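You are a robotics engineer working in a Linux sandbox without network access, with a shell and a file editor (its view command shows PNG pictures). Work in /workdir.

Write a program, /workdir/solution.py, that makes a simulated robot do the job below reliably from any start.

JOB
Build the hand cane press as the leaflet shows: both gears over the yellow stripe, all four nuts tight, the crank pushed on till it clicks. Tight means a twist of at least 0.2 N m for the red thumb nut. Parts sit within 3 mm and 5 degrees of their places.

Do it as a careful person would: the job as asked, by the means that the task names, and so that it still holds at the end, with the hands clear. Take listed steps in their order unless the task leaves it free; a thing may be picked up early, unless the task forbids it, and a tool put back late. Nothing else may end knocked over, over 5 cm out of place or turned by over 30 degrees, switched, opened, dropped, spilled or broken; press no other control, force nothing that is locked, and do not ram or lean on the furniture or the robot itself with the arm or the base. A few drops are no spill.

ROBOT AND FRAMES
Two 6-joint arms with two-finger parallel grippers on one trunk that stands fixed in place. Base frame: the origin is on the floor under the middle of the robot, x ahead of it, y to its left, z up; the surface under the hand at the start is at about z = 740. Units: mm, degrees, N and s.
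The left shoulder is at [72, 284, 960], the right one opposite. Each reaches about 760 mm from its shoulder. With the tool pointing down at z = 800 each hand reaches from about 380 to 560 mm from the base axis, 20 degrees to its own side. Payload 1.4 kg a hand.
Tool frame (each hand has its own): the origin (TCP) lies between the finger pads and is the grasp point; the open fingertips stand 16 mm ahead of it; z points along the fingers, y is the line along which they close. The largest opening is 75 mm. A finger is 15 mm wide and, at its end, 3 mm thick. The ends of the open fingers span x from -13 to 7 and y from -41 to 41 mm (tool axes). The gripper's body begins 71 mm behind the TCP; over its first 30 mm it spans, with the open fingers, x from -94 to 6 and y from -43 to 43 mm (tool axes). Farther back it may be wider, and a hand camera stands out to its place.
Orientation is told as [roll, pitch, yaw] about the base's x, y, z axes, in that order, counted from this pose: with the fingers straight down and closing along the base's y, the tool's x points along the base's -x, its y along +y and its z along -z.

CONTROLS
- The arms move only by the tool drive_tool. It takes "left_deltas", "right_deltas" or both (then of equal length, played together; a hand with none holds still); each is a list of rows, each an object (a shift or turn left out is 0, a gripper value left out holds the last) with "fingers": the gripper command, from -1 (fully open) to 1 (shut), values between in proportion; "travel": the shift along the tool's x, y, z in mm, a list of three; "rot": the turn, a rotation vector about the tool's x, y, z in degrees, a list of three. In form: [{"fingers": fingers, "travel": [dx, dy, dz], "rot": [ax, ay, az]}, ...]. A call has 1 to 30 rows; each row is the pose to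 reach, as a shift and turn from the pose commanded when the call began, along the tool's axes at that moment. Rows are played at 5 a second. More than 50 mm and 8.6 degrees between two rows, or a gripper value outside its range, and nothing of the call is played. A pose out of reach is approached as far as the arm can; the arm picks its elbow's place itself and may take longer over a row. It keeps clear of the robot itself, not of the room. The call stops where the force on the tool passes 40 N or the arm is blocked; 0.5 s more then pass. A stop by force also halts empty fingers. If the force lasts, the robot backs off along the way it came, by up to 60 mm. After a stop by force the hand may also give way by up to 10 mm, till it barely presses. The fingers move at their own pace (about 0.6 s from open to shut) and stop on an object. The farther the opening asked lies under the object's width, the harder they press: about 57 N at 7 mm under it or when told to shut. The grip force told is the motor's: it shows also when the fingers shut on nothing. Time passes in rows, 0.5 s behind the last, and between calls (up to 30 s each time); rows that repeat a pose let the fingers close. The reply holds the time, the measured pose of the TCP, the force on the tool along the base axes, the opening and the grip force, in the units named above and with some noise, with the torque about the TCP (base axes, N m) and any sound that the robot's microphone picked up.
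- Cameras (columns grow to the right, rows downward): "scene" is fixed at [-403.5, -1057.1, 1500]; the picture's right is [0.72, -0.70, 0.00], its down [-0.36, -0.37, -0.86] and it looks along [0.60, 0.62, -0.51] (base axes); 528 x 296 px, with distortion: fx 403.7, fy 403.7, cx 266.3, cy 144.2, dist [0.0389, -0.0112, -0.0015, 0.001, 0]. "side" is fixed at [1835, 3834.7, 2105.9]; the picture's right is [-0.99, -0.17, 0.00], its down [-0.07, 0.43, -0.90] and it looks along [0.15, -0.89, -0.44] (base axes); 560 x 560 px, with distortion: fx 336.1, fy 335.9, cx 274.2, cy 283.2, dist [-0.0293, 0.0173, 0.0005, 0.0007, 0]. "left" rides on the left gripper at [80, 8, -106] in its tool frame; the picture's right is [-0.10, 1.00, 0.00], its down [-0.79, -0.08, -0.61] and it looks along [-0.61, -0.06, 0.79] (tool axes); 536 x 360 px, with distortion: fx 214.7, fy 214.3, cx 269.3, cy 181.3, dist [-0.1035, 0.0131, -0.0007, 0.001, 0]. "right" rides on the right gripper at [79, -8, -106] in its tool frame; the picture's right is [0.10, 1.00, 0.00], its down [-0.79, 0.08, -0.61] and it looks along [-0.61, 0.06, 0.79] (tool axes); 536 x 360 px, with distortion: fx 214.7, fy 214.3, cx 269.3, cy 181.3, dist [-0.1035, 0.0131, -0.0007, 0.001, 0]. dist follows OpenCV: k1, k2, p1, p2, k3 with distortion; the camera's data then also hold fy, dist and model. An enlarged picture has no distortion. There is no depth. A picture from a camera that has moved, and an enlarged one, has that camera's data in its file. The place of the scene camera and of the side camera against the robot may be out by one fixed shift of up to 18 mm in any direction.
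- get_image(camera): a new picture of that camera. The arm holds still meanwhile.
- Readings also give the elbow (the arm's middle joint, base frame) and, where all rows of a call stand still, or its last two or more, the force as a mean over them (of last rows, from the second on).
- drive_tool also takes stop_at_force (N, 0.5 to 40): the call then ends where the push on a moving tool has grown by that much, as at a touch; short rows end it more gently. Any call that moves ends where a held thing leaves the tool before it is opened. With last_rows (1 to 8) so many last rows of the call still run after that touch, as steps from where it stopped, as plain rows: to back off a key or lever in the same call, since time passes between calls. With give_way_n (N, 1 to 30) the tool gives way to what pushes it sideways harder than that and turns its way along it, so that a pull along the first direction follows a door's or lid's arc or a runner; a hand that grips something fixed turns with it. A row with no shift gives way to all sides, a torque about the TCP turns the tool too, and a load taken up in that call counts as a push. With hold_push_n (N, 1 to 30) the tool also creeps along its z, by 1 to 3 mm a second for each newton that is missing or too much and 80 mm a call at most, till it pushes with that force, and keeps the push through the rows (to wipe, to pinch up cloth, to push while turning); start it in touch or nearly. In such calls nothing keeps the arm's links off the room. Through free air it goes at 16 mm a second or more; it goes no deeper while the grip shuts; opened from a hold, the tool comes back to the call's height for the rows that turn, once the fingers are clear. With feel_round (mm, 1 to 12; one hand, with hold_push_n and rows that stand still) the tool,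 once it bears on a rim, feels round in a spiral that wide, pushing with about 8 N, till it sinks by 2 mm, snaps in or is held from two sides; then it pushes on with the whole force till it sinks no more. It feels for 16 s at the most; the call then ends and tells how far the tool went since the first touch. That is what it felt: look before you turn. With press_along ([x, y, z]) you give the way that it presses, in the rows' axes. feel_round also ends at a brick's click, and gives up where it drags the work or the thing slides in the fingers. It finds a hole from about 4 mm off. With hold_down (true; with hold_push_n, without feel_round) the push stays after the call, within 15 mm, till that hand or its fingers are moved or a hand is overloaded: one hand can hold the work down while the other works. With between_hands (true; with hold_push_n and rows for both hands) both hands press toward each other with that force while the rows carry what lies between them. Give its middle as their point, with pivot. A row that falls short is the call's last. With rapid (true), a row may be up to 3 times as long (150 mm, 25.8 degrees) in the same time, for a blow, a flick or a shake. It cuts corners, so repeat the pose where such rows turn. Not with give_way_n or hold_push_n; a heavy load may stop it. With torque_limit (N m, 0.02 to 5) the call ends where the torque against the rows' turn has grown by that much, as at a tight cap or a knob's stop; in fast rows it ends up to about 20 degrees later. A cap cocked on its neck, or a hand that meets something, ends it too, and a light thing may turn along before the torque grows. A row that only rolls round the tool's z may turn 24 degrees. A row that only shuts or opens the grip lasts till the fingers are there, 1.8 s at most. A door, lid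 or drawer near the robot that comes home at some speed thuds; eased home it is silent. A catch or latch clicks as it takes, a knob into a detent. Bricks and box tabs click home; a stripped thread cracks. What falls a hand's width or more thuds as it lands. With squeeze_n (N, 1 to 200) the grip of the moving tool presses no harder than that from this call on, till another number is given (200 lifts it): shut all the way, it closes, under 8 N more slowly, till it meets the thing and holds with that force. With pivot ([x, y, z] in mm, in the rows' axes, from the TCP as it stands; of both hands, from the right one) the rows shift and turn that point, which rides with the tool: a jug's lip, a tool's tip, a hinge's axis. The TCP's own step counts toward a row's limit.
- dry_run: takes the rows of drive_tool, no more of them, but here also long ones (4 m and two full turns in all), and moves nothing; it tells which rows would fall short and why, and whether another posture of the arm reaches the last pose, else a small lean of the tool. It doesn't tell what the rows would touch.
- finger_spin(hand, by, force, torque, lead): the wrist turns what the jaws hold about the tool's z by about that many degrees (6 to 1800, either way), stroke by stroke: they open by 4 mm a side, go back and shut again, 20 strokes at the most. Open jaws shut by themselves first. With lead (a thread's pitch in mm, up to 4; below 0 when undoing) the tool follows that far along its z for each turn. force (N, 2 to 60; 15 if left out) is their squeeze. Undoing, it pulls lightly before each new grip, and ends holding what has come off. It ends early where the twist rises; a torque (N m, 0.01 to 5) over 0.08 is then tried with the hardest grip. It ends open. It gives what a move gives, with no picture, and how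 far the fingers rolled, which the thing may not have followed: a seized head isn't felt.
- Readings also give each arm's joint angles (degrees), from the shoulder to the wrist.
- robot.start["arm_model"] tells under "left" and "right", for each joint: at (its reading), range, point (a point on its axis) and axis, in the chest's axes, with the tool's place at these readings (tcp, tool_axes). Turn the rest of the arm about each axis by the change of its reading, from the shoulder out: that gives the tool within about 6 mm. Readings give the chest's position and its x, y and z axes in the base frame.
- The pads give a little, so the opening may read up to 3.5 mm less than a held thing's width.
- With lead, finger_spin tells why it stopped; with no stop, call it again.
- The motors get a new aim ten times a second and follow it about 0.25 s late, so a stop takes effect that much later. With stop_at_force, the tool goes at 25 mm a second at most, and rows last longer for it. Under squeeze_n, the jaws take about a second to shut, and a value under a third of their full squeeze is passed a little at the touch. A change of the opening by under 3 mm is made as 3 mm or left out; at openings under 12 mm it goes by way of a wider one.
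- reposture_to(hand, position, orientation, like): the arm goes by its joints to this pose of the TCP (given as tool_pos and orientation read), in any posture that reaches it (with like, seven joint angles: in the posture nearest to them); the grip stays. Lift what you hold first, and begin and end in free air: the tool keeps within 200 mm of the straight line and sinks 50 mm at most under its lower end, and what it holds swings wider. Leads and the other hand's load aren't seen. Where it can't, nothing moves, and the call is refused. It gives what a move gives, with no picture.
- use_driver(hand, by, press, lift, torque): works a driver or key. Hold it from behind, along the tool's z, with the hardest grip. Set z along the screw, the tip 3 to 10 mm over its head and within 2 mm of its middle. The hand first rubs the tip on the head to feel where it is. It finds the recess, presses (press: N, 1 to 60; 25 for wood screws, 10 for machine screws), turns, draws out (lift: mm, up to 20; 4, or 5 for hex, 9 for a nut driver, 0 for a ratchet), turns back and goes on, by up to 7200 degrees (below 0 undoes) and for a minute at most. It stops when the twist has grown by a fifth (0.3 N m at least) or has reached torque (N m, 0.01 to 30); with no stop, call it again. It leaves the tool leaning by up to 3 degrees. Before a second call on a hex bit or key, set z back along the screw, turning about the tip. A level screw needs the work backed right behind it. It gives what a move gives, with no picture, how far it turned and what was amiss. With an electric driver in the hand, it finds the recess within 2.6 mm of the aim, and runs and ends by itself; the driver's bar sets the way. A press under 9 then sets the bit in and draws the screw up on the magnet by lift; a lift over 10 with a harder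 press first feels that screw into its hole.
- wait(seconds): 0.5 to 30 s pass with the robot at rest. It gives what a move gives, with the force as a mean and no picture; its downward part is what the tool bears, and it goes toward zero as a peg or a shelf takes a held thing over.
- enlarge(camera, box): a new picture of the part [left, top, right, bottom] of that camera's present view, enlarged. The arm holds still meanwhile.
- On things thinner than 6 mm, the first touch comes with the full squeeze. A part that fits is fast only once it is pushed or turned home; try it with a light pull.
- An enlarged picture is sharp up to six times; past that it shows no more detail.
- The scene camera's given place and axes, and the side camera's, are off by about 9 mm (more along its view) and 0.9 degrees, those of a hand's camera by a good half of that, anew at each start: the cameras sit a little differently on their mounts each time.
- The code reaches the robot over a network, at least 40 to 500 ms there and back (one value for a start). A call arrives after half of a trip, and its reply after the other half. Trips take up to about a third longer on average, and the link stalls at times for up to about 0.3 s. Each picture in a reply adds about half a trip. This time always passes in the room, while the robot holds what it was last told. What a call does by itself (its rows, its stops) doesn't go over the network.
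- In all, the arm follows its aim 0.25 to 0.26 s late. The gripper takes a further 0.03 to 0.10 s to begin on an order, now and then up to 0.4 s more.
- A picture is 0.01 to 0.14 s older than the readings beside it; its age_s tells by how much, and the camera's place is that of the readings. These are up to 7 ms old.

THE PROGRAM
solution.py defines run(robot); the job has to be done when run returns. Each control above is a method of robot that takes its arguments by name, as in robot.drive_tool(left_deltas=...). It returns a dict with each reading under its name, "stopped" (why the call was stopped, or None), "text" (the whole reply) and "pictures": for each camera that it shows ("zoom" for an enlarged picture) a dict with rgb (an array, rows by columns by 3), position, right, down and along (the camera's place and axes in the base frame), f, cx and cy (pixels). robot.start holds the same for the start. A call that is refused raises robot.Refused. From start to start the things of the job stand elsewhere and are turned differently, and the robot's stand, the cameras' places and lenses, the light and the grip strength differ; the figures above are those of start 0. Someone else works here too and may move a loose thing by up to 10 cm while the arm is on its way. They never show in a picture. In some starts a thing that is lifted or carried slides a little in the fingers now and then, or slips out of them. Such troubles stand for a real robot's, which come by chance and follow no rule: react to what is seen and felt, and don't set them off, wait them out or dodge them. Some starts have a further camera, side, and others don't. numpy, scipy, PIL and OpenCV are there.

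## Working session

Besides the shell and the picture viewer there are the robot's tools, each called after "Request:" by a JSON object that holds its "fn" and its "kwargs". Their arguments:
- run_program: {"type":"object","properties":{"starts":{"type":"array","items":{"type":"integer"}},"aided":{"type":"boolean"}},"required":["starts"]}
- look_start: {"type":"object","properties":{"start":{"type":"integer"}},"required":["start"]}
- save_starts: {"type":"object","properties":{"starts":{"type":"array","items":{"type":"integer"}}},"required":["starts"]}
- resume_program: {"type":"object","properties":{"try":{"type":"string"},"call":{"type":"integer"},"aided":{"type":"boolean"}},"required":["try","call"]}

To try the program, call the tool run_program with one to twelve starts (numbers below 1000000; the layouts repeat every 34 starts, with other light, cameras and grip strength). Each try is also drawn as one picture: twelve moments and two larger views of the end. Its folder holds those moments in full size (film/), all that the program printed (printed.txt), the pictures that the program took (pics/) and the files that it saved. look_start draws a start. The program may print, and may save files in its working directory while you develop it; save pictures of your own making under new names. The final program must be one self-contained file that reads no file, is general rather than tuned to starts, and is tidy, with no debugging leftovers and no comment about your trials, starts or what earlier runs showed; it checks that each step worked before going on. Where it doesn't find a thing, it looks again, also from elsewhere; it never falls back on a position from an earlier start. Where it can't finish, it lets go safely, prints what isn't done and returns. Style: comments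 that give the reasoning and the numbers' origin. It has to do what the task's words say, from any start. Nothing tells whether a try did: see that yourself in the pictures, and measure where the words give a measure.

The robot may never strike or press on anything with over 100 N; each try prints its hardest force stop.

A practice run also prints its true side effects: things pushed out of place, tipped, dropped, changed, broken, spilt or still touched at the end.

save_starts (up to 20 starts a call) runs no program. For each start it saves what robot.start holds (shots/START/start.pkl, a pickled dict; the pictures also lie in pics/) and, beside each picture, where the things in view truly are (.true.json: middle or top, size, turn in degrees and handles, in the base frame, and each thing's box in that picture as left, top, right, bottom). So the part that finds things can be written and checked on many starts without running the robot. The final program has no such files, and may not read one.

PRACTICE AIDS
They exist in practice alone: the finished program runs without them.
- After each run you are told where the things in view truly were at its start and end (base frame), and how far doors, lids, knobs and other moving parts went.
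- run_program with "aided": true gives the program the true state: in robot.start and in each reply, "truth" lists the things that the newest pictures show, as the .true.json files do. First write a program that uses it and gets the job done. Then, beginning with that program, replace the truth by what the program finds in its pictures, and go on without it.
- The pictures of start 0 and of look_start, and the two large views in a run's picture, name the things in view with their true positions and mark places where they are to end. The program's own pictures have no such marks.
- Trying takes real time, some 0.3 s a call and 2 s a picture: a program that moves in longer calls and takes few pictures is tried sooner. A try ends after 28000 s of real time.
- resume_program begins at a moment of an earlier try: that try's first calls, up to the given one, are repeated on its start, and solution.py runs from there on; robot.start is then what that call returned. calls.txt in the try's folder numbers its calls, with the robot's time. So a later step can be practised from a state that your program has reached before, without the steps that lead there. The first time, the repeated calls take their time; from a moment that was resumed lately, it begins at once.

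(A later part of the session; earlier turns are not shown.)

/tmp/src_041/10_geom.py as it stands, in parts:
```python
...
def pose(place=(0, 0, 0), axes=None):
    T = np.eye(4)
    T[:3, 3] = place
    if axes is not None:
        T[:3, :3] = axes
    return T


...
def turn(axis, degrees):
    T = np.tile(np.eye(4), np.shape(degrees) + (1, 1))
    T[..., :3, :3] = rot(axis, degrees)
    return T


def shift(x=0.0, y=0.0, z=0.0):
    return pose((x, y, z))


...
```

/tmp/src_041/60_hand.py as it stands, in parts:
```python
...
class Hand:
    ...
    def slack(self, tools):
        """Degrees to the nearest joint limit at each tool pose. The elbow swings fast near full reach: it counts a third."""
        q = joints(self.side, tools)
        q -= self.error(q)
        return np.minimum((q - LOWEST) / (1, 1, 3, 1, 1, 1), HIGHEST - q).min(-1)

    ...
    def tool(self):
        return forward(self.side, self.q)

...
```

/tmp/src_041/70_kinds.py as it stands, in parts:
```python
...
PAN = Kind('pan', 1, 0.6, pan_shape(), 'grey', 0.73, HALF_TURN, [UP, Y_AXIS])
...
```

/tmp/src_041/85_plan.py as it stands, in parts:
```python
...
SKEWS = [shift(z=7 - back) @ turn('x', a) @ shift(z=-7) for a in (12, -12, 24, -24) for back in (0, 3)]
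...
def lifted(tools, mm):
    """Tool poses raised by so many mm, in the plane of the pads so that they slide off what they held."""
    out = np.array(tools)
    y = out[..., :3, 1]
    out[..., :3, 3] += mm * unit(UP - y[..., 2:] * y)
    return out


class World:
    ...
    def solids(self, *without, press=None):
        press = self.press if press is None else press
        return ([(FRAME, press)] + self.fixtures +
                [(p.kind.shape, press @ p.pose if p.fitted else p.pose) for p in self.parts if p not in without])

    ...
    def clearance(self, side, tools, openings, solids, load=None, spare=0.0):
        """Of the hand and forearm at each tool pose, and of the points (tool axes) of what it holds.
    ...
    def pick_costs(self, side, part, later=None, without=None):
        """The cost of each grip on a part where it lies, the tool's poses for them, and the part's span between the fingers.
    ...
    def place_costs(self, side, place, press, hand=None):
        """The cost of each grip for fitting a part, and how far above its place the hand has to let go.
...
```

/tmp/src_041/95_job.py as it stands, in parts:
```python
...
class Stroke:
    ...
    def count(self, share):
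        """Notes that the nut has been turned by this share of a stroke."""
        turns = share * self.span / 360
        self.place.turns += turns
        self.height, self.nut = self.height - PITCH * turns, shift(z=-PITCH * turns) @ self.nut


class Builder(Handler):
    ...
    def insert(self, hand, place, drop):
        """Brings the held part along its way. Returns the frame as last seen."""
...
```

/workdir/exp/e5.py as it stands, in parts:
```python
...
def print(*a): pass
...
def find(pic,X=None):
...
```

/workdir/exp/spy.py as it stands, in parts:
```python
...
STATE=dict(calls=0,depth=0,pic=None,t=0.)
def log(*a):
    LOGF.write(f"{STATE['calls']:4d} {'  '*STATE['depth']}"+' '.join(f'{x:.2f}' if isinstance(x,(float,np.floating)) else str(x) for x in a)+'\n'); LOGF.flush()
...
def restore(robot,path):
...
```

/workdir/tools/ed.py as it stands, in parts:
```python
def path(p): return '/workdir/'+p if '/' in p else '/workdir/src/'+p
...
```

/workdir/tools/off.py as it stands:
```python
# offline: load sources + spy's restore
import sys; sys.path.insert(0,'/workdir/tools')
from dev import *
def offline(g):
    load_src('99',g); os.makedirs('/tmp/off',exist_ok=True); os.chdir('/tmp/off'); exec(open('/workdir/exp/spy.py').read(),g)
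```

```bash
cd /workdir; python3 - <<'E'
import glob,re
for f in sorted(glob.glob('runs/0[23]*/log.txt')):
    L=open(f).read()
    i=L.find('fit_one (pan>'); j=L.find('fit_one (strainer')
    if i<0 or j<0 or int(f[5:8])<27: continue
    s=L[i:j]
    t=re.findall(r'juice\[[^\]]*\]y-?\d+t\d+',s)
    print(f[5:-8],'adv',''.join('T' if x=='True' else 'f' for x in re.findall(r'advance -> (\w+)',s)),'askew',s.count('askew'),t[-1:] ,end=' | ')
E
cat > /tmp/p.py <<'E'
import sys; sys.path.insert(0,'/workdir/tools')
from off import *
offline(globals())
STATE['quiet']=True
for d in ('030_start34','030_start54','030_start57','030_start60','029_start36','029_start38'):
    job=restore(None,f'/workdir/runs/{d}/ck/near.pkl'); w=job.world
    pan=[p for p in w.parts if p.kind is PAN][0]; pl=job.steps[0][0]
    pan.pose=w.press@shift(0,4,2)@pl.pose@turn('x',3)
    for side in (1,-1):
        pc=w.place_costs(side,pl,w.press)[0]; c=w.pick_costs(side,pan)[0]
        i,j=np.unravel_index((pc+PAN.grip_costs[:,None]).argmin(),pc.shape)
        G=PAN.grips[i,j]; tool=pan.pose@G
        print(d,side,'place',pc.min().round(1),(pc<np.inf).sum(),'w',PAN.widths[i],G[:3,3].round(),G[:3,2].round(2),G[:3,0].round(2),'pick',c.min().round(1),(c<np.inf).sum(),'both',(c.min(1)+pc.min(1)).min().round(1),
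          [w.clearance(side,lifted(tool,mm)[None],[PAN.widths[i]+10],w.solids(pan))[0].round(1) for mm in (0,25,60)],job.hands[side].slack(tool[None]).round())
E
python3 /tmp/p.py
```

```text
029_start35 adv TTfT askew 0 ['juice[0,-1,28]y0t0'] | 029_start36 adv TTT askew 0 ['juice[0,-1,28]y0t0'] | 029_start37 adv TTT askew 0 ['juice[0,0,28]y0t0'] | 029_start38 adv TTfT askew 0 ['juice[0,-1,28]y0t0'] | 029_start39 adv ffffffffffffffTffTTfffT askew 0 ['juice[0,3,31]y-1t6'] | 029_start43 adv TTfT askew 0 ['juice[0,-2,28]y0t0'] | 029_start44 adv TTffffT askew 0 ['juice[0,-1,28]y0t0'] | 029_start46 adv TTT askew 0 ['juice[-1,-2,28]y0t0'] | 029_start51 adv ffTTfTTT askew 0 ['juice[0,-1,28]y1t0'] | 029_start55 adv TTT askew 0 ['juice[-1,-2,28]y0t0'] | 030_start34 adv TTffffT askew 0 ['juice[-1,2,31]y-1t6'] | 030_start54 adv TTT askew 0 ['juice[0,-2,28]y1t0'] | 030_start56 adv TTfT askew 0 ['juice[0,-1,28]y0t0'] | 030_start57 adv TTfT askew 0 ['juice[-2,-1,28]y1t0'] | 030_start58 adv ffTTfT askew 0 ['juice[0,-2,28]y0t0'] | 030_start59 adv TTT askew 0 ['juice[1,-2,28]y0t0'] | 030_start60 adv TTT askew 0 ['juice[1,-1,28]y0t0'] | 030_start61 adv TTT askew 0 ['juice[2,0,28]y0t0'] | 030_start62 adv TTT askew 0 ['juice[1,-2,28]y0t0'] | 030_start63 adv TTT askew 0 ['juice[-2,-1,28]y0t0'] | 030_start34 1 place inf 0 w 56.0 [-4.  0.  5.] [ 0.8  0.  -0.6] [-0.6  0.  -0.8] pick inf 0 both inf [np.float64(-18.1), np.float64(-10.6), np.float64(-8.7)] [-2.]
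030_start34 -1 place 1.1 4 w 56.0 [44.  0.  7.] [ 0.  0. -1.] [1. 0. 0.] pick 1.9 2 both 3.0 [np.float64(3.3), np.float64(3.3), np.float64(3.6)] [29.]
030_start54 1 place 1.1 4 w 56.0 [-44.   0.   7.] [ 0.  0. -1.] [-1.  0.  0.] pick 1.9 2 both 3.0 [np.float64(3.3), np.float64(3.3), np.float64(3.6)] [26.]
030_start54 -1 place inf 0 w 56.0 [-4.  0.  5.] [ 0.8  0.  -0.6] [-0.6  0.  -0.8] pick inf 0 both inf [np.float64(-18.1), np.float64(-10.6), np.float64(-8.7)] [-38.]
030_start57 1 place 1.1 4 w 56.0 [-44.   0.   7.] [ 0.  0. -1.] [-1.  0.  0.] pick 1.9 2 both 3.0 [np.float64(3.3), np.float64(3.3), np.float64(3.6)] [18.]
030_start57 -1 place 1.7 4 w 56.0 [44.  0.  7.] [ 0.  0. -1.] [1. 0. 0.] pick 2.0 2 both 3.7 [np.float64(3.3), np.float64(3.3), np.float64(3.6)] [14.]
030_start60 1 place 1.1 4 w 56.0 [-44.   0.   7.] [ 0.  0. -1.] [-1.  0.  0.] pick 1.9 2 both 3.0 [np.float64(3.3), np.float64(3.3), np.float64(3.6)] [18.]
030_start60 -1 place 1.4 4 w 56.0 [44.  0.  7.] [ 0.  0. -1.] [1. 0. 0.] pick 1.9 2 both 3.4 [np.float64(3.3), np.float64(3.3), np.float64(3.6)] [15.]
029_start36 1 place 1.1 4 w 56.0 [-44.   0.   7.] [ 0.  0. -1.] [-1.  0.  0.] pick 1.9 2 both 3.0 [np.float64(3.3), np.float64(3.3), np.float64(3.6)] [23.]
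029_start36 -1 place inf 0 w 56.0 [-4.  0.  5.] [ 0.8  0.  -0.6] [-0.6  0.  -0.8] pick inf 0 both inf [np.float64(-18.1), np.float64(-10.6), np.float64(-8.7)] [-37.]
029_start38 1 place 1.1 4 w 56.0 [-44.   0.   7.] [ 0.  0. -1.] [-1.  0.  0.] pick 1.9 2 both 3.0 [np.float64(3.3), np.float64(3.3), np.float64(3.6)] [18.]
029_start38 -1 place 3.4 4 w 56.0 [44.  0.  7.] [ 0.  0. -1.] [1. 0. 0.] pick 2.7 2 both 6.1 [np.float64(3.3), np.float64(3.3), np.float64(3.6)] [11.]
```

```bash
cd /workdir; cat > /tmp/p.py <<'E'
import sys; sys.path.insert(0,'/workdir/tools')
from off import *
offline(globals())
STATE['quiet']=True
job=restore(None,f'/workdir/runs/030_start34/ck/near.pkl'); w=job.world
pan=[p for p in w.parts if p.kind is PAN][0]; pl=job.steps[0][0]; side=-1
pc=w.place_costs(side,pl,w.press)[0]; later=pc.min(1)+PAN.grip_costs
i,j=np.unravel_index((pc+PAN.grip_costs[:,None]).argmin(),pc.shape)
print('level clearance by y',[(y,w.clearance(side,(w.press@shift(0,y,2)@pl.pose@PAN.grips[i,j])[None],[66],w.solids(pan))[0].round(1)) for y in range(-8,9,2)])
for extra in ((),(6,-6)):
  SKEWS[:]=[shift(z=7 - back) @ turn('x', a) @ shift(z=-7) for a in extra+(12, -12, 24, -24) for back in (0, 3)]
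  for y in (1,3,5,7):
    out=[]
    for t in (0,3,6,9):
        pan.pose=w.press@shift(0,y,3)@pl.pose@turn('x',t)
        out.append((w.pick_costs(side,pan,later)[0].min(1)+later).min().round(1))
    print(extra,y,*out)
E
python3 /tmp/p.py
```

```text
level clearance by y [(-8, np.float64(3.3)), (-6, np.float64(3.3)), (-4, np.float64(3.3)), (-2, np.float64(3.3)), (0, np.float64(3.3)), (2, np.float64(3.3)), (4, np.float64(3.3)), (6, np.float64(3.3)), (8, np.float64(3.3))]
() 1 4.6 4.6 5.8 15.4
() 3 4.6 4.6 5.2 15.4
() 5 4.6 4.6 4.6 15.4
() 7 4.6 4.6 4.6 6.8
(6, -6) 1 4.6 4.6 5.8 12.9
(6, -6) 3 4.6 4.6 5.2 12.9
(6, -6) 5 4.6 4.6 4.6 12.9
(6, -6) 7 4.6 4.6 4.6 6.8
```

```bash
cd /workdir && wc -l src/* && diff -rq src /tmp/src_041; cat src/95_job.py
```

```text
    21 src/00_head.py
    88 src/10_geom.py
   142 src/20_shape.py
    95 src/30_kin.py
   109 src/40_models.py
   236 src/50_vision.py
   259 src/60_hand.py
    64 src/70_kinds.py
   280 src/75_find.py
   143 src/80_grips.py
   230 src/85_plan.py
   230 src/90_bench.py
   276 src/92_handle.py
   421 src/95_job.py
  2594 total
# ----------------------------------------------------------------------------
# Building the press
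# ----------------------------------------------------------------------------
PITCH = 1.25         # of the studs' thread (M8)
LOOSE_NUT = 8.5      # a nut slips down to this height above its seat before the thread begins
TIGHT = 0.45         # N m: the 0.2 that is asked, up to 0.2 that the wrist's friction adds to the reading, and a margin
# Where to try again after a snag, in mm: along the camera's line of sight, which it judges worst; across it;
# and at the part's rim, by swinging it between the pads and by twisting it about its way.
PECKS = ((0, 0, 0, 0), (2, 0, 0, 0), (-2, 0, 0, 0), (0, 1.5, 0, 0), (0, -1.5, 0, 0), (0, 0, 3, 0), (0, 0, -3, 0), (4, 0, 0, 0),
         (-4, 0, 0, 0), (0, 0, 0, 2.5), (0, 0, 0, -2.5), (2, 3, 0, 0), (-2, -3, 0, 0), (-2, 3, 0, 0), (2, -3, 0, 0))


class Stroke:
    """How a nut is turned: by the hand, and with the tilt, that give the longest stroke."""

    def __init__(self, world, place):
        options = [(world.strokes(side, place, grip), side, grip, tilt) for side in world.hands for tilt in range(-40, 41, 5)
                   for grip, _, _ in [next(pinches((0, 0, 2), Y_AXIS, -UP, 26, [tilt], [9]))]]
        spans, side, self.grip, _ = max(options, key=lambda option: min(option[0].max(), 200) - abs(option[3]))
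        self.hand, self.place, self.span = world.hands[side], place, min(spans.max(), 200)
        if self.span < 30:
            raise Unfinished('neither hand can turn a nut')
        self.first = 5 * (spans.argmax() + (spans.max() - self.span) // 10)
        self.height = LOOSE_NUT      # of the nut above its seat
        self.nut = world.press @ shift(z=LOOSE_NUT) @ place.pose      # as it shows from the start of the stroke
        self.skew = np.zeros(6)      # how the arm's errors seem to shift it on the way to the stroke's end

    def nut_at(self, share):
        return nudge(self.nut, share * self.skew)

    def tool(self, share, above=0):
        return shift(z=above) @ self.nut_at(share) @ turn('z', -self.first - share * self.span) @ self.grip

    def aims(self, start, end, pace, above=0):
        """From one share of the stroke to another, at so many degrees a row."""
        shares = np.linspace(start, end, int(abs(end - start) * self.span / pace) + 2)
        return list(joints(self.hand.side, np.array([self.tool(share, above) for share in shares])))

    def count(self, share):
        """Notes that the nut has been turned by this share of a stroke."""
        turns = share * self.span / 360
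        self.place.turns += turns
        self.height, self.nut = self.height - PITCH * turns, shift(z=-PITCH * turns) @ self.nut


class Builder(Handler):
    def __init__(self, robot):
        super().__init__(robot)
        self.steps, self.frame_moved, self.doubts = leaflet(), False, []

    def end_costs(self, kind, press=None):
        """For each side, what each grip on a kind of part costs for fitting it in any of its open places."""
        places = [place for step in self.steps for place in step if place.kind is kind and place.part is None]
        return {side: np.min([self.world.place_costs(side, place, self.world.press if press is None else press)[0]
                              for place in places], axis=0) for side in self.hands}

    def fetch(self, places):
        """Gets a part into a hand, in a grip that suits one of the places.

        Returns the hand, that place and how far above it the hand must let go.
        """
        world, kind = self.world, places[0].kind
        plans = {side: np.array([world.place_costs(side, place, world.press) for place in places]) for side in self.hands}
        ends = {side: plan[:, 0].min(0) for side, plan in plans.items()}
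        if min(cost.min() for cost in ends.values()) == np.inf:
            raise Unfinished(f'neither hand can reach the place of the {kind.name}')
        for n in range(12):
            loose = [p for p in world.parts if p.kind is kind and not p.fitted]
            if not loose:
                if not self.look_round(again=False) and not self.look_round(again=True):
                    break
                continue
            later = {side: ends[side].min(1) + kind.grip_costs for side in ends}
            direct = {(p, side): (world.pick_costs(side, p, later[side])[0].min(1) + later[side]).min()
                      for p in loose for side in ends}
            part, side = min(direct, key=direct.get)
            # A second grip after a stop on the way is better than one poor grip, unless such stops haven't helped.
            poor = direct[part, side] > 15 if n < 4 else direct[part, side] == np.inf
            if poor and any(self.move(p, ends, worth=direct[part, side] - 2) for p in loose):
                continue
            if direct[part, side] < np.inf:
                grip = self.take(part, side, ends[side])
                if grip:
                    costs, drops = plans[side][:, :, grip[0], grip[1]].T
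                    return self.hands[side], places[costs.argmin()], drops[costs.argmin()]
            elif not any(self.unblock(p, self.end_costs) for p in loose):
                world.parts.remove(part)      # it may have been mistaken
                self.search(part.middle)
        raise Unfinished(f'no {kind.name} could be taken up')

    def sight(self, hand, press, mm=5):
        """Where the frame is seen from here, which is all that counts. It is expected within so many mm."""
        picture = hand.look(apply(press, FRAME.corners), 5)
        if hand.part:
            picture.screens.append((hand.part.kind.shape, hand.tool @ hand.held, 1.5))
        T, score, edges = self.fit_frame(picture, press, mm, (14, 9, 6, 4, 3))
        if edges.count < (150 if score < self.FRAME_MET else 50):
            return press      # the hand or its load hides too much of it
        if score < self.FRAME_MET:
            turned = np.array([press @ turn('z', a) for a in range(-24, 25, 4)])
            for start in guesses(picture, FRAME, 'green', turned, 0.5, 3, 0.04):
                other, rival, _ = self.fit_frame(picture, self.fit_frame(picture, start, 20, (24, 16, 10))[0], 5, (9, 6, 4, 3))
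                if rival > score + 0.04:
                    T, score = other, rival
        # Up to about 13 mm and 3 degrees, the arm's own errors explain a difference.
        moved = gap(self.world.press, T)
        moved = max(norm(moved[:2]) / 13, abs(moved[5]) / 3)
        self.frame_moved |= score < 0.42 or moved > 1
        if score < 0.42 or moved > 2:
            raise Mishap('the frame is not where it was')
        return T

    def line_up(self, hand, place, T, press):
        """Brings the held part to pose T (press axes) by sight. Returns the frame as seen."""
        for _ in range(4):
            press = self.sight(hand, press, 2.5)
            if not self.check_hold(hand, press) and hand.opening < 4:
                raise Mishap('the fingers are empty')
            self.check_way(hand, place)
            tool = press @ T @ inv(hand.held)
            step = gap(hand.tool, tool)
            near = norm(step[:3]) < 5 and norm(step[3:]) < 2.5
            if not near and not hand.glide(tool, 10):
                raise Mishap('the hand ran into something')
            hand.settle(tool, 1.2, 1 + 2 * near)
            if near:
                break
        return press

    def advance(self, hand, start, end):
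        """Takes the held part from one pose to another, in stages so short that a snag does no harm."""
        way = unit(end[:3, 3] - start[:3, 3])
        for T in line(start, end, 11, 6):
            if not hand.glide(T @ inv(hand.held), 4):
                return False
            for force in (2, 4, None):
                if gap(hand.tool @ hand.held, T)[:3] @ way < 3.5:
                    break
                if force is None:
                    return False
                hand.rattle(T @ inv(hand.held), force * way)
        return hand.part.kind not in (NUT, CRANK) or self.caught(hand, way)

    def caught(self, hand, way):
        """Whether a nut has come over its stud, or the crank over its shaft: it then can't be swayed aside."""
        hand.rattle(hand.tool, 3 * way)
        tool, stands = hand.tool, []
        for y in (8, -8, 0):
            hand.rattle(tool @ shift(y=y), np.zeros(3), (1.5, -1.5, 1, -1, 0))
            stands.append(apply(inv(tool), hand.tool[:3, 3])[1])
        return np.ptp(stands) < 10

    def check_way(self, hand, place):
        """How far above its place the part must be let go, as it lies in the fingers now."""
        cost, drop = self.world.place_costs(hand.side, place, self.world.press, hand)
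        if cost == np.inf:
            raise Mishap(f'the {place.kind.name} has slid too far in the fingers')
        return drop.item()

    def insert(self, hand, place, drop):
        """Brings the held part along its way. Returns the frame as last seen."""
        world, kind = self.world, place.kind
        self.check_way(hand, place)
        if not self.travel(hand, joints(hand.side, world.press @ place.way[0] @ inv(hand.held))):
            raise Mishap('the arm was stopped on its way')
        press = self.sight(hand, world.press)
        self.check_hold(hand, press)
        drop = max(drop, self.check_way(hand, place))
        # A nut slips 6 mm on to its stud before the thread begins; the crank's catch is some way down its socket.
        short = {NUT: shift(z=LOOSE_NUT - 1), CRANK: shift(x=9), STRAINER: shift(z=2)}.get(kind, shift(z=drop))
        corners = [*place.way, short @ place.pose]
        for k, (here, there) in enumerate(zip(corners, corners[1:])):
            hand.retreat.append(press @ here @ inv(hand.held))
            if k < min(place.stations):
                hand.glide(press @ there @ inv(hand.held), 8)
                continue
            way, tool = unit(there[:3, 3] - here[:3, 3]), inv(press) @ hand.tool
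            across = unit(np.cross(way, apply(tool, hand.mount[:3, 3]) - here[:3, 3]))
            for peck in PECKS:
                aside = np.r_[np.dot(peck[:2], [np.cross(way, across), across]),
                              np.degrees(np.dot(peck[2:], [tool[:3, 1], way])) / max(kind.shape.radius, 30)]
                press = self.line_up(hand, place, nudge(here, aside), press)
                if self.advance(hand, press @ nudge(here, aside), press @ nudge(there, aside)):
                    break
                if kind in BLOCKS and gap(press @ place.pose, hand.tool @ hand.held)[2] < place.drop + 3:
                    break      # it is well between the posts; the hand has come down on them
                hand.glide(press @ here @ inv(hand.held), 8)
            else:
                raise Mishap(f'the {kind.name} would not go in')
        return press

    def bed(self, hand, place, press):
        """Presses the held part down lightly and rocks it sideways, so that it finds the bottom of its seat."""
        tool, swing = press @ place.pose @ inv(hand.held), 6 if place.kind is PAN else 4      # the pan may ride on a rail
        hand.weight, hand.push = 0.0, -3 * UP
        rocks = [nudge(tool, np.r_[swing * k * press[:3, 1], 0, 0, 0]) for k in (0, 1, 1, -1, -1, 0.5, -0.5, 0)]
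        hand.play([q + k * SHAKE for q, k in zip(joints(hand.side, np.array(rocks)), FADING)])

    def push_on(self, hand, place, press):
        """Pushes the crank along the shaft, harder each time, till it clicks."""
        tool = press @ shift(x=3) @ place.pose @ inv(hand.held)
        for force in range(6, 39, 4):
            hand.rattle(tool, -force * press[:3, 0], (0, 1.5, -1.5, 1.5, -1.5, 0))
            if hand.clicked:
                return hand.rattle(tool, -force * press[:3, 0], (0, 1, -1, 0))      # to be sure that it is quite home
        raise Mishap('the crank did not click')

    def put_in(self, places):
        """Fetches a part, puts it in one of the places and leaves it there. Returns the hand and that place."""
        hand, place, drop = self.fetch(places)
        part, kind, hand.clicked = hand.part, place.kind, False
        press = self.insert(hand, place, drop)
        if kind is CRANK:
            self.push_on(hand, place, press)
        elif kind in BLOCKS:      # pushed outward, they leave the rollers 2 mm of room at each end instead of none
            hand.rattle(hand.tool, 1.5 * np.sign(place.pose[0, 3]) * press[:3, 0])
        elif kind is STRAINER:      # no seat centres it, so it is let go just above the pan's floor
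            hand.settle(press @ shift(z=2) @ place.pose @ inv(hand.held), 0.8)
        elif kind is not NUT:
            self.bed(hand, place, press)
        self.let_go(hand, 3)
        part.fitted, part.pose, place.part = True, place.pose, part
        if kind is CRANK:      # its weight swings it down
            part.pose, hand.retreat = shift(*place.pose[:3, 3]), [hand.tool @ shift(z=-50)]
        else:
            hand.retreat = [T for T in hand.retreat if T[2, 3] > hand.tool[2, 3] + 20] + [lifted(hand.tool, 20)]
        hand.back_out()
        return hand, place

    def undo(self, place, T=None):
        """Counts a place as empty again. Its part is loose at T (press axes), or lost."""
        part, place.part, place.turns = place.part, None, 0.0
        if T is None:
            self.world.parts.remove(part)
        else:
            part.fitted, part.pose = False, self.world.press @ T
        return part

    def check_place(self, hand, place):
        """Looks whether a part sits in its place, from other sides too if it is hidden or seems not to."""
        world, kind, seat, astray = self.world, place.kind, place.part.pose, []
        middle = apply(world.press @ seat, kind.shape.middle)
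        front = np.degrees(np.arctan2(world.press[1, 1], world.press[0, 1]))
        for view in (None, (45, 45), (0, 35), (75, 50)):
            q = view and self.viewpoint(hand, middle, 230, front - view[0] * hand.side, view[1], 0, 22)
            if view and (q is None or not self.travel(hand, q, WIDEST)):
                continue
            press = self.sight(hand, world.press)
            picture, screens = hand.look(apply(press @ seat, kind.shape.probes), 15), world.screens(place.part, press)
            score, share, T = best_fit(picture, kind, [press @ seat], springs(2.5, 2.5), 4, screens)
            if score < FAIR_FIT:      # it may hang higher up
                higher = [press @ shift(z=z) @ seat for z in (5, 10, 16)]
                score, share, T = best_fit(picture, kind, higher, springs(3, 5), 4, screens)
            if score > FAIR_FIT and share > 0.25:
                off = gap(seat, inv(press) @ T)
                # The crank has clicked home and may still swing, so it only has to be there.
                if kind is CRANK or norm(off[:3]) < 2.8 and norm(off[3:]) < 4.5:
                    return
                astray.append(inv(press) @ T)
        if len(astray) > 1 and norm(astray[0][:3, 3] - astray[-1][:3, 3]) < 3:
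            self.undo(place, astray[-1])
            raise Mishap(f'the {kind.name} sits askew')
        # If it doesn't lie beside the press either, it can only be in there.
        part = self.undo(place)
        if self.search(world.press[:3, 3]):
            raise Mishap(f'the {kind.name} has fallen out')
        world.parts.append(part)
        place.part = part
        self.doubts.append(kind.name)

    # -- nuts --------------------------------------------------------------------
    def see_nut(self, stroke, end):
        """Looks from the start (0) or the end (1) of the stroke where the nut is, and how far above its seat."""
        hand, place, expected = stroke.hand, stroke.place, stroke.nut_at(end)
        seat = self.sight(hand, expected @ inv(place.pose) @ shift(z=-stroke.height), 2.5) @ place.pose
        picture = hand.look(apply(expected, NUT.shape.probes), 16)
        nut = seat @ shift(z=stroke.height)
        starts = [nut, expected] + guesses(picture, NUT.shape, NUT.colour, expected[None], 1.0, 1, 0.06)
        score, _, T = best_fit(picture, NUT, starts, springs(6, 2), 4)
        if score > FAIR_FIT:
            # Along the line of sight the frame's place and the nut's agree least, so that way counts little.
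            ray, up = unit(T[:3, 3] - picture.eye), seat[:3, 2]
            weights = up - 0.96 * (up @ ray) * ray
            nut[:3, 3], stroke.height = T[:3, 3], weights @ (T - seat)[:3, 3] / (weights @ up)
        elif max(sample(picture.colour(NUT.colour), picture.project(apply(T, NUT.shape.skin))[0][None]).mean()
                 for T in starts) < 0.25:      # a nut that merely leans on the stud's tip fits badly, but its red shows
            self.undo(place)
            raise Mishap('a nut has come off its stud')
        if end:
            stroke.skew = gap(stroke.nut, nut)
        else:
            stroke.nut = nut

    @staticmethod
    def come_down(stroke):
        """Near its limits the wrist stays short of its aim; without a halt just above the nut, a finger would land on it."""
        stroke.hand.settle(stroke.tool(0, 18), 3, 2)
        stroke.hand.glide(stroke.tool(0), 8)

    def grip_nut(self, stroke):
        """Takes the nut at the start of a stroke, with a grip so light that it would slip before it strained the thread."""
        hand = stroke.hand
        for _ in range(4):
            hand.settle(stroke.tool(0), 3, 2, FADING[2:])
            hand.grip(0, 18)
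            if 22.5 < hand.opening < 28:
                return
            hand.grip(42)
            hand.glide(shift(z=25) @ hand.tool, 10)
            self.see_nut(stroke, 0)
            self.come_down(stroke)
        self.frame_moved = True
        raise Mishap('the fingers missed the nut on its stud')

    def tighten(self, hand, path, stud):
        """Turns a seated nut slowly with a hard grip, then by small steps; False if it still turns on."""
        hand.grip(0, 45)
        if hand.play(path, torque_limit=0.3):
            return False
        # The wrist yields about 6 degrees for each N m. Only at rest is the reading sure.
        for lead in np.arange(3, 6, 0.25):
            hand.play([joints(hand.side, stud @ turn('z', -lead) @ inv(stud) @ hand.tool)] * 3)
            if hand.reading('ft_torque')[2] > TIGHT:
                return True
        return False

    def screw_down(self, place):
        """Runs a nut down stroke by stroke and tightens it."""
        stroke = Stroke(self.world, place)
        hand, span, blocked = stroke.hand, stroke.span, 0      # blocked: how many strokes in a row the twist has ended
        if not self.travel(hand, stroke.aims(0, 0, 20, 27)[0], 42):
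            raise Mishap('the arm was stopped on its way')
        for end in (0, 1):
            self.see_nut(stroke, end)
            hand.play(hand.led(stroke.aims(end, 1 - end, 8, 27)))
        try:
            self.come_down(stroke)
            for n in range(int(14 * 360 / span)):      # it takes 7 turns
                if n % 4 == 0 or stroke.height < 2.5 or blocked:
                    self.see_nut(stroke, 0)
                self.grip_nut(stroke)
                # The height may be seen 4 mm too great or more, so repeated stops and the turns made count too.
                seated = blocked and stroke.height < 3 * min(blocked, 2) or blocked > 2 and place.turns > 5
                seated |= place.turns > 8 and stroke.height < 3      # the light grip may slip before the twist ends a stroke
                near = blocked or place.turns > 5.8 or stroke.height < 1.2 + PITCH * span / 360
                if seated and self.tighten(hand, stroke.aims(0, min(0.5, 50 / span), 1.7), stroke.nut):
                    return
                hand.push = -4 * UP * (n < 2)      # till the thread has caught, the hand could lift the nut off
                path = stroke.aims(0, 1, 5 if near else 14)
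                free = seated or hand.play(path, torque_limit=0.15 if near else 0.3, rapid=not near)
                turned = np.argmin(norm(np.array(path) - hand.q)) / (len(path) - 1)
                stroke.count(turned)
                blocked, hand.push = 0 if free else blocked + 1, np.zeros(3)
                if n < 2 or seated:
                    hand.relax()
                hand.grip(42)
                if n == 0 and free:
                    self.see_nut(stroke, 1)
                back = hand.led(stroke.aims(turned, 0, 20))
                hand.play(back + back[-1:], rapid=True)
            raise Mishap('a nut does not get tight')
        finally:
            hand.relax()
            hand.grip(42)
            hand.glide(shift(z=30) @ hand.tool, 10)

    # -- the whole job -------------------------------------------------------------
    def fit_one(self, places):
        """Fits one more part of a step, or finishes the one that is in its place already."""
        begun = [(self.hands[-1], place) for place in places if place.part and not place.done]
        hand, place = begun[0] if begun else self.put_in([place for place in places if not place.part])
        if place.kind is NUT:
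            self.screw_down(place)
        else:
            self.check_place(hand, place)
        place.done = True

    def attempt(self, step, *arguments):
        """Does a step; after a mishap, gets the hands clear and empty and tries again."""
        for n in range(7):
            try:
                self.empty_hands()
                if self.frame_moved or n == 3:
                    self.review_frame()
                    self.frame_moved = False
                    self.draw_near(self.end_costs, 45)
                return step(*arguments)
            except (Mishap, self.robot.Refused) as mishap:
                trouble = str(mishap)
        raise Unfinished(trouble)

    def left_to_do(self):
        return [step[0].kind.name for step in self.steps for _ in range(step[0].kind.count - sum(place.done for place in step))]

    def build(self):
        self.get_bearings()
        self.survey()
        self.attempt(self.draw_near, self.end_costs)
        for step in self.steps:
            for _ in range(step[0].kind.count):
                self.attempt(self.fit_one, step)

    def stand_clear(self):
        """Leaves the hands empty and drawn in, high above the table."""
        for _ in range(2):
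            with contextlib.suppress(Mishap, Unfinished, self.robot.Refused):
                self.empty_hands()
        for hand in self.hands.values():
            with contextlib.suppress(Mishap, self.robot.Refused):
                self.arch(hand, folded(hand.side, 20))


def run(robot):
    builder = Builder(robot)
    try:
        builder.build()
    except (Unfinished, Mishap, robot.Refused) as trouble:
        print(f'Stopped, as {trouble}. Not done: {", ".join(builder.left_to_do())}.')
    builder.stand_clear()
    if builder.doubts:
        print(f'Put in, but not clearly seen in place: {", ".join(builder.doubts)}.')
```

```bash
cd /workdir && cat src/92_handle.py
```

```text
# ----------------------------------------------------------------------------
# Taking parts up and putting them down
# ----------------------------------------------------------------------------
class Handler(Bench):
    def relocate(self, picture, part, thorough):
        """Corrects a loose part's pose by a picture; False if it isn't there."""
        kind, screens = part.kind, self.world.screens(part)
        if not picture.shows(part.middle[None])[0] and not thorough:
            return False
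        # From another posture the arm's errors shift things by up to 15 mm.
        T = guesses(picture, kind.shape, kind.colour, part.pose[None], 15 / kind.shape.radius, 1, 0.06)[0]
        ray = T[:3, 3] - picture.eye
        T[:3, 3] -= ray * self.world.hovering(kind, T) / ray[2]
        stiffness = springs((10, 10, 3), 6 if kind.leans else (0.6, 0.6, 6))
        starts = [T, part.pose] + [T @ shift(x=x) for x in (-6, 6) if kind in ROLLERS]
        score, share, T = best_fit(picture, kind, starts if thorough else [T], stiffness, 4, screens)
        if thorough and score < GOOD_FIT:      # along the line of sight a fit sticks most easily
            starts = [T] + [shift(*mm * unit(ray[:2])) @ T for mm in (-12, -6, 6, 12)]
            score, share, T = best_fit(picture, kind, starts, stiffness, 4, screens)
        if thorough and score < GOOD_FIT and kind not in ROLLERS:
            other = recognise(picture, kind, picture.project(part.middle)[0], screens)[1]
            rival = (0,) if other is None else best_fit(picture, kind, [other], springs(3, 3), 2, screens)
            if rival[0] > score + 0.03 and rival[1] > 0.3:
                score, share, T = rival
        if score < FAIR_FIT + 0.06 * (not thorough) or share < 0.3:
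            # Behind its neighbours it can't be checked; the fingers will tell.
            return thorough and outline_likeness(picture, kind, part.pose, screens)[1] < 0.4
        if kind is NUT:
            T = right_way_round(picture, T, screens)
        part.rise = self.world.hovering(kind, T)
        part.pose = shift(z=-part.rise) @ T
        return True

    def inspect(self, hand, part):
        """A close look at a part and its neighbours. If the part has gone, it is struck off."""
        world = self.world
        near = [p for p in world.parts if p is not part and not p.fitted and p.kind not in ROLLERS
                and norm(p.middle - part.middle) < 45 + p.kind.shape.radius + min(part.kind.shape.radius, 30)]
        if near:
            picture = hand.look(np.vstack([apply(p.pose, p.kind.shape.probes) for p in near]), 15)
            for other in near:
                self.relocate(picture, other, False)
        if self.relocate(hand.look(apply(part.pose, part.kind.shape.probes), 24), part, True):
            return True
        world.parts.remove(part)
        self.search(part.middle)
        return False

    def take(self, part, side, onward):
        """Picks a part up. onward: what each grip, on each twin, will cost later. Returns the grip and twin."""
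        hand, kind, world = self.hands[side], part.kind, self.world
        later = onward.min(1) + kind.grip_costs
        for looks in range(4):
            costs, tools, spans = world.pick_costs(side, part, later)
            costs += later[:, None]
            if looks:
                costs += (3 - np.einsum('ijkl,kl->ij', tools[..., :3, :3], hand.tool[:3, :3])) * 4      # rather stay as it is
            if costs.min() == np.inf:
                return None
            i, j = np.unravel_index(costs.argmin(), costs.shape)
            tool, step = tools[i, j], gap(hand.tool, lifted(tools[i, j], HOVER))
            openings = np.minimum(spans[i, j] + 2 * PLAY + np.arange(0, 45, 2), WIDEST)
            if looks and norm(step[:3]) < 25 and norm(step[3:]) < 20 or looks == 3:
                break
            # The wider the fingers stand, the more the camera sees.
            clear = world.clearance(side, np.tile(lifted(tool, HOVER), (len(openings), 1, 1)), openings, world.solids())
            there = self.travel(hand, joints(side, lifted(tool, HOVER)), openings[(clear + openings / 100).argmax()])
            if not there or not self.inspect(hand, part):
                return world.missed.append((side, tool))
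        # The fingers go down halfway between the part and its neighbours.
        clear = world.clearance(side, np.tile(tool, (8, 1, 1)), openings[:8], world.solids(part))
        opening = openings[np.minimum(clear + 1.5, (openings[:8] - spans[i, j]) / 2).argmax()]
        tool, seen = shift(z=part.rise) @ tool, shift(z=part.rise) @ part.pose
        hand.glide(lifted(tool, HOVER), opening=opening)
        down = hand.glide(tool, 10) and hand.settle(tool, 2.5, 3) < (7 if kind in ROLLERS else 4.5)
        if down:
            hand.grip(0)
        if not down or not -5 < hand.opening - kind.widths[i] < 4.5:
            hand.grip(opening)
            hand.glide(lifted(hand.tool, HOVER), 10)
            return world.missed.append((side, tool))
        j = onward[i].argmin()
        hand.part, hand.width, hand.weight, hand.slipped_at = part, hand.opening, kind.weight, part.middle
        hand.held = inv(hand.tool) @ seen @ kind.twins[costs[i].argmin()] @ inv(kind.twins[j])
        hand.held = hand.squared(hand.held, inv(kind.grips[i, j]))
        above = shift(z=HOVER) @ hand.tool
        if not hand.glide(above, 12):      # at full reach, a roller's weight may make the arm lag so far that it stops
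            hand.glide(above, 6)
        self.check_hold(hand, mm=3)
        return i, j

    def check_hold(self, hand, press=None, mm=1.0):
        """Looks how the part lies in the fingers, expecting it within so many mm. False if it doesn't show there."""
        kind, held = hand.part.kind, hand.held
        picture = hand.look(apply(hand.tool @ held, kind.shape.probes), 8)
        tool, screens = hand.tool, self.world.screens(hand.part, press)

        def fitted(T, mm, degrees):
            # The pads fix it across them; along them it may slide and swing.
            stiffness = springs((mm, 0.7, mm), degrees if kind is NUT else (1.5, degrees, 1.5), tool[:3, :3])
            score, share, T = best_fit(picture, kind, [T], stiffness, 2 + mm, screens)
            if kind in BLOCKS:      # seen from its side, a block fits about as well when swung by 10 degrees
                score -= 0.012 * min(norm(gap(tool @ held, T)[3:]), 10)
            return score * (share > 0.2 and hand.touches(kind.shape, inv(tool) @ T)), T

        fits = [fitted(tool @ held, mm, degrees) for degrees in (2 * mm, 0.5)[:1 + (kind in BLOCKS)]]
        score, found = max(fits, key=lambda entry: entry[0])
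        if score < GOOD_FIT and outline_likeness(picture, kind, tool @ held, screens)[1] > 0.3:
            swings = np.arange(-5, 6) * (4 if kind.shape.radius > 45 else 8)
            swung = np.array([tool @ shift(z=z) @ turn('y', a) @ held for a in swings for z in (0, 6, 12)])
            starts = guesses(picture, kind.shape, kind.colour, swung, 8 / kind.shape.radius, 3, 0.05)
            starts = [tool @ shift(y=-(inv(tool) @ T @ inv(held))[1, 3]) @ inv(tool) @ T for T in starts]
            for rival, other in [fitted(T, 3, 6) for T in starts + [tool @ shift(x=x) @ held for x in (-5, 0, 5)]]:
                if rival - 0.05 > score:
                    score, found = rival - 0.05, other
        if score < 0.45:
            return False
        if kind is NUT:      # how its ribs stand is of no account
            found[:3, :3] = least_turn(tool[:3, :3] @ held[:3, 2], found[:3, 2]) @ tool[:3, :3] @ held[:3, :3]
            if score > FAIR_FIT:
                found = right_way_round(picture, found, screens)
        hand.held = inv(tool) @ found
        if hand.held[:3, 2] @ held[:3, 2] < 0:
            raise Mishap(f'the {kind.name} is held upside down')
        return True

    def let_go(self, hand, play=PLAY):
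        opening = min(hand.width + 2 + 2 * play, WIDEST)
        hand.relax()
        hand.grip(opening)
        if hand.opening < opening - 2:      # the fingers' backs are wedged; they ease off by a detour, as a step is 3 mm at least
            for eased in (hand.opening - 3.5, hand.opening + 0.5):
                hand.grip(eased)
        hand.part = None

    def put_down(self, hand, T):
        """Sets the held part on the table at pose T."""
        part = hand.part
        if not self.travel(hand, joints(hand.side, shift(z=HOVER) @ T @ inv(hand.held))):
            raise Mishap('the arm was stopped on its way')
        self.check_hold(hand)
        tool = T @ inv(hand.held)
        hand.glide(shift(z=3) @ tool, 10)
        hand.weight = 0.0
        hand.glide(shift(z=-3) @ tool)      # a little too low, so that it surely rests
        part.pose = shift(z=-self.world.hovering(part.kind, hand.tool @ hand.held)) @ hand.tool @ hand.held
        self.let_go(hand)
        hand.glide(lifted(tool, HOVER), 12)

    def empty_hands(self):
        """After a mishap: puts down what a hand still holds, and looks for what it has lost."""
        world = self.world
        for side, hand in self.hands.items():
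            if not hand.back_out() and hand.part:      # the part is stuck in the press
                hand.relax()
                hand.part.pose = hand.tool @ hand.held
                self.let_go(hand, 3)
                hand.glide(hand.tool @ shift(z=-50), 10)
            part = hand.part
            if part and (self.check_hold(hand) or hand.opening > 4):
                poses, costs = world.resting_places(part.kind, world.solids(part))
                poses, costs = np.vstack([[part.pose], *poses]), np.r_[0, costs.ravel()]      # or back where it lay
                if part.kind in ROLLERS:      # anywhere but in its cradles it might roll off the table
                    poses, costs = poses[:1], costs[:1]
                poses = (poses[:, None] @ part.kind.twins).reshape(-1, 4, 4)
                tools = poses @ inv(hand.held)
                costs = np.repeat(costs, len(part.kind.twins)) + world.reach_costs(side, tools, TABLE_Z - 20)
                best = np.argsort(costs)[:300]
                costs = costs[best] - world.clearance(side, tools[best], hand.opening + 2 * PLAY, world.solids(part))
                if costs.min() == np.inf:
                    raise Unfinished(f'there is nowhere to put the {part.kind.name} down')
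                self.put_down(hand, poses[best[costs.argmin()]])
            elif part:
                hand.part, hand.weight = None, 0.0
                world.parts.remove(part)
                self.search(np.r_[hand.slipped_at[:2], TABLE_Z + BOARD])

    def move(self, part, ends, keep_out=(), worth=np.inf):
        """Carries a part to a spot from which it is better taken; False if there is no way to that costs less than worth."""
        starts = {side: self.world.pick_costs(side, part)[0] for side in self.hands}
        stop = self.world.stopover(part, starts, ends, keep_out)
        if stop is None or stop[0] > worth:
            return False
        _, side, T, there = stop
        if self.take(part, side, there):
            self.put_down(self.hands[side], T)
        return True

    def unblock(self, part, ends):
        """Moves away a neighbour that keeps the hands from a part. ends gives a kind's grip costs for fitting."""
        world = self.world
        near = [p for p in world.parts if p is not part and not p.fitted and p.kind not in ROLLERS
                and norm(p.middle - part.middle) < p.kind.shape.radius + part.kind.shape.radius + 50]
        near.sort(key=lambda p: min(world.pick_costs(side, part, without=p)[0].min() for side in self.hands))
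        room_for_it = (Shape([box((-60, 60), (-60, 60), (-30, 30))], pitch=40), pose(part.middle))
        return any(self.move(p, ends(p.kind), [room_for_it]) for p in near)

    # -- drawing the frame near --------------------------------------------------
    def draw_near(self, ends, within=15):
        """Slides the frame along the lane between the boards, to where both hands can reach into it."""
        world, bench = self.world, self.stands[0]
        ways = np.arange(0, 261, 5)
        middles = apply(bench, ways[:, None] * -Y_AXIS)
        # It stops some 10 mm short of the goal, and then nine tenths of its depth or more stand on the table.
        way = ways[(middles[:, 0] > 427) & (world.ground.within(world.ground.table, middles) > 52)].max(initial=0)
        goal, lane = bench @ shift(y=-way), Shape([box((-108, 108), (-88 - way, 0), (0, 50))], pitch=40)
        if norm(gap(world.press, goal)[:3]) < within:
            return
        for _ in range(10):
            blocking = [p for p in world.parts if not p.fitted
                        and lane.distance(apply(inv(bench) @ p.pose, p.kind.shape.corners)).min() < 0]
            if not any(self.move(p, ends(p.kind, goal), [(lane, bench), (FRAME, goal)]) for p in blocking):
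                break
        for splay in (12, 18, 15):
            self.drag(goal, splay)
            self.review_frame()
            if norm(gap(world.press, goal)[:3]) < within:
                break

    def review_frame(self):
        """Finds out where the frame stands after it has moved."""
        self.stands.append(self.world.press)
        if not any([self.view_frame(hand, *view) for hand in self.hands.values() for view in ((20, 50, 0), (60, 45, 0))]):
            raise Unfinished('the press frame was lost from sight')

    def drag(self, goal, splay):
        """Each hand pinches a pier, the low pillar at the front of a cheek, and they draw the frame to the goal.

        The hands point inward by splay degrees, or they would be too close to each other.
        """
        world, start, hands = self.world, self.world.press, list(self.hands.values())
        grips, stands = [], np.array([start, *line(start, goal, 30, 5)])
        for hand in hands:
            pier, across = (-hand.side * CHEEK_X, -60, 62), rot('z', -hand.side * splay) @ X_AXIS
            options = np.array([T for T, _, _ in pinches(pier, across, -UP, 15, range(20, 71, 5), [0])])
            tools = stands[:, None] @ options
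            costs = strain(hand.slack(tools)).max(0) + tightness(world.clearance(hand.side, tools[0], 42, world.solids()))
            if costs.min() == np.inf:
                return
            grips.append(options[costs.argmin()])
        arrived = []
        for hand, grip in zip(hands, grips):
            self.arch(hand, joints(hand.side, start @ grip @ shift(z=-60)), 50)
            picture = hand.look(apply(start, FRAME.probes))
            seen, score, _ = self.fit_frame(picture, start, 6, (16, 10, 6, 4))
            arrived.append(score > 0.45 and hand.glide(seen @ grip, 12, 42) and hand.settle(seen @ grip, 4, 2) < 6)
        if all(arrived):
            for hand in hands:
                hand.grip(0)
            self.pull(hands, goal)
        drive_both(hands, [[hand.q] * 3 for hand in hands], (44, 44))
        drive_both(hands, [hand.led(hand.straight(hand.tool, shift(z=30) @ hand.tool @ shift(z=-50), 15)) for hand in hands])

    def pull(self, hands, goal):
        aim = self.world.press
        grips = [inv(aim) @ hand.tool for hand in hands]
        pinched, leads = np.array([grip[:3, 3] for grip in grips]), np.zeros((2, 3))
        for _ in range(int(norm(gap(aim, goal)[:3]) / 12) + 10):
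            # The arms give some 25 mm before the frame slides, so each aim leads by what its hand has lagged.
            # Across the lane they share one lead, so that they don't work against each other.
            lags = apply(inv(aim), [hand.tool[:3, 3] for hand in hands]) - pinched
            lags[:, 0], lags[:, 2] = lags[:, 0].mean(), 0
            if np.allclose(aim, goal) and norm(lags).max() < 4 or norm(leads).max() > 55:
                break
            leads, aim = leads - 0.6 * lags, line(aim, goal, 12, 2)[0]
            aims = [[joints(hand.side, aim @ shift(*lead) @ grip)] for hand, grip, lead in zip(hands, grips, leads)]
            if not drive_both(hands, aims):
                break
        # The arms must stop pulling before the fingers open, or they would spring away.
        drive_both(hands, [[hand.q] * 2 for hand in hands])
        tools = np.array([hand.tool[:3, 3] for hand in hands])
        across, before = tools[1] - tools[0], pinched[1] - pinched[0]
        R = rot('z', np.degrees(np.arctan2(across[1], across[0]) - np.arctan2(before[1], before[0])))
        self.world.press = pose(np.r_[(tools.mean(0) - R @ pinched.mean(0))[:2], TABLE_Z], R)
```

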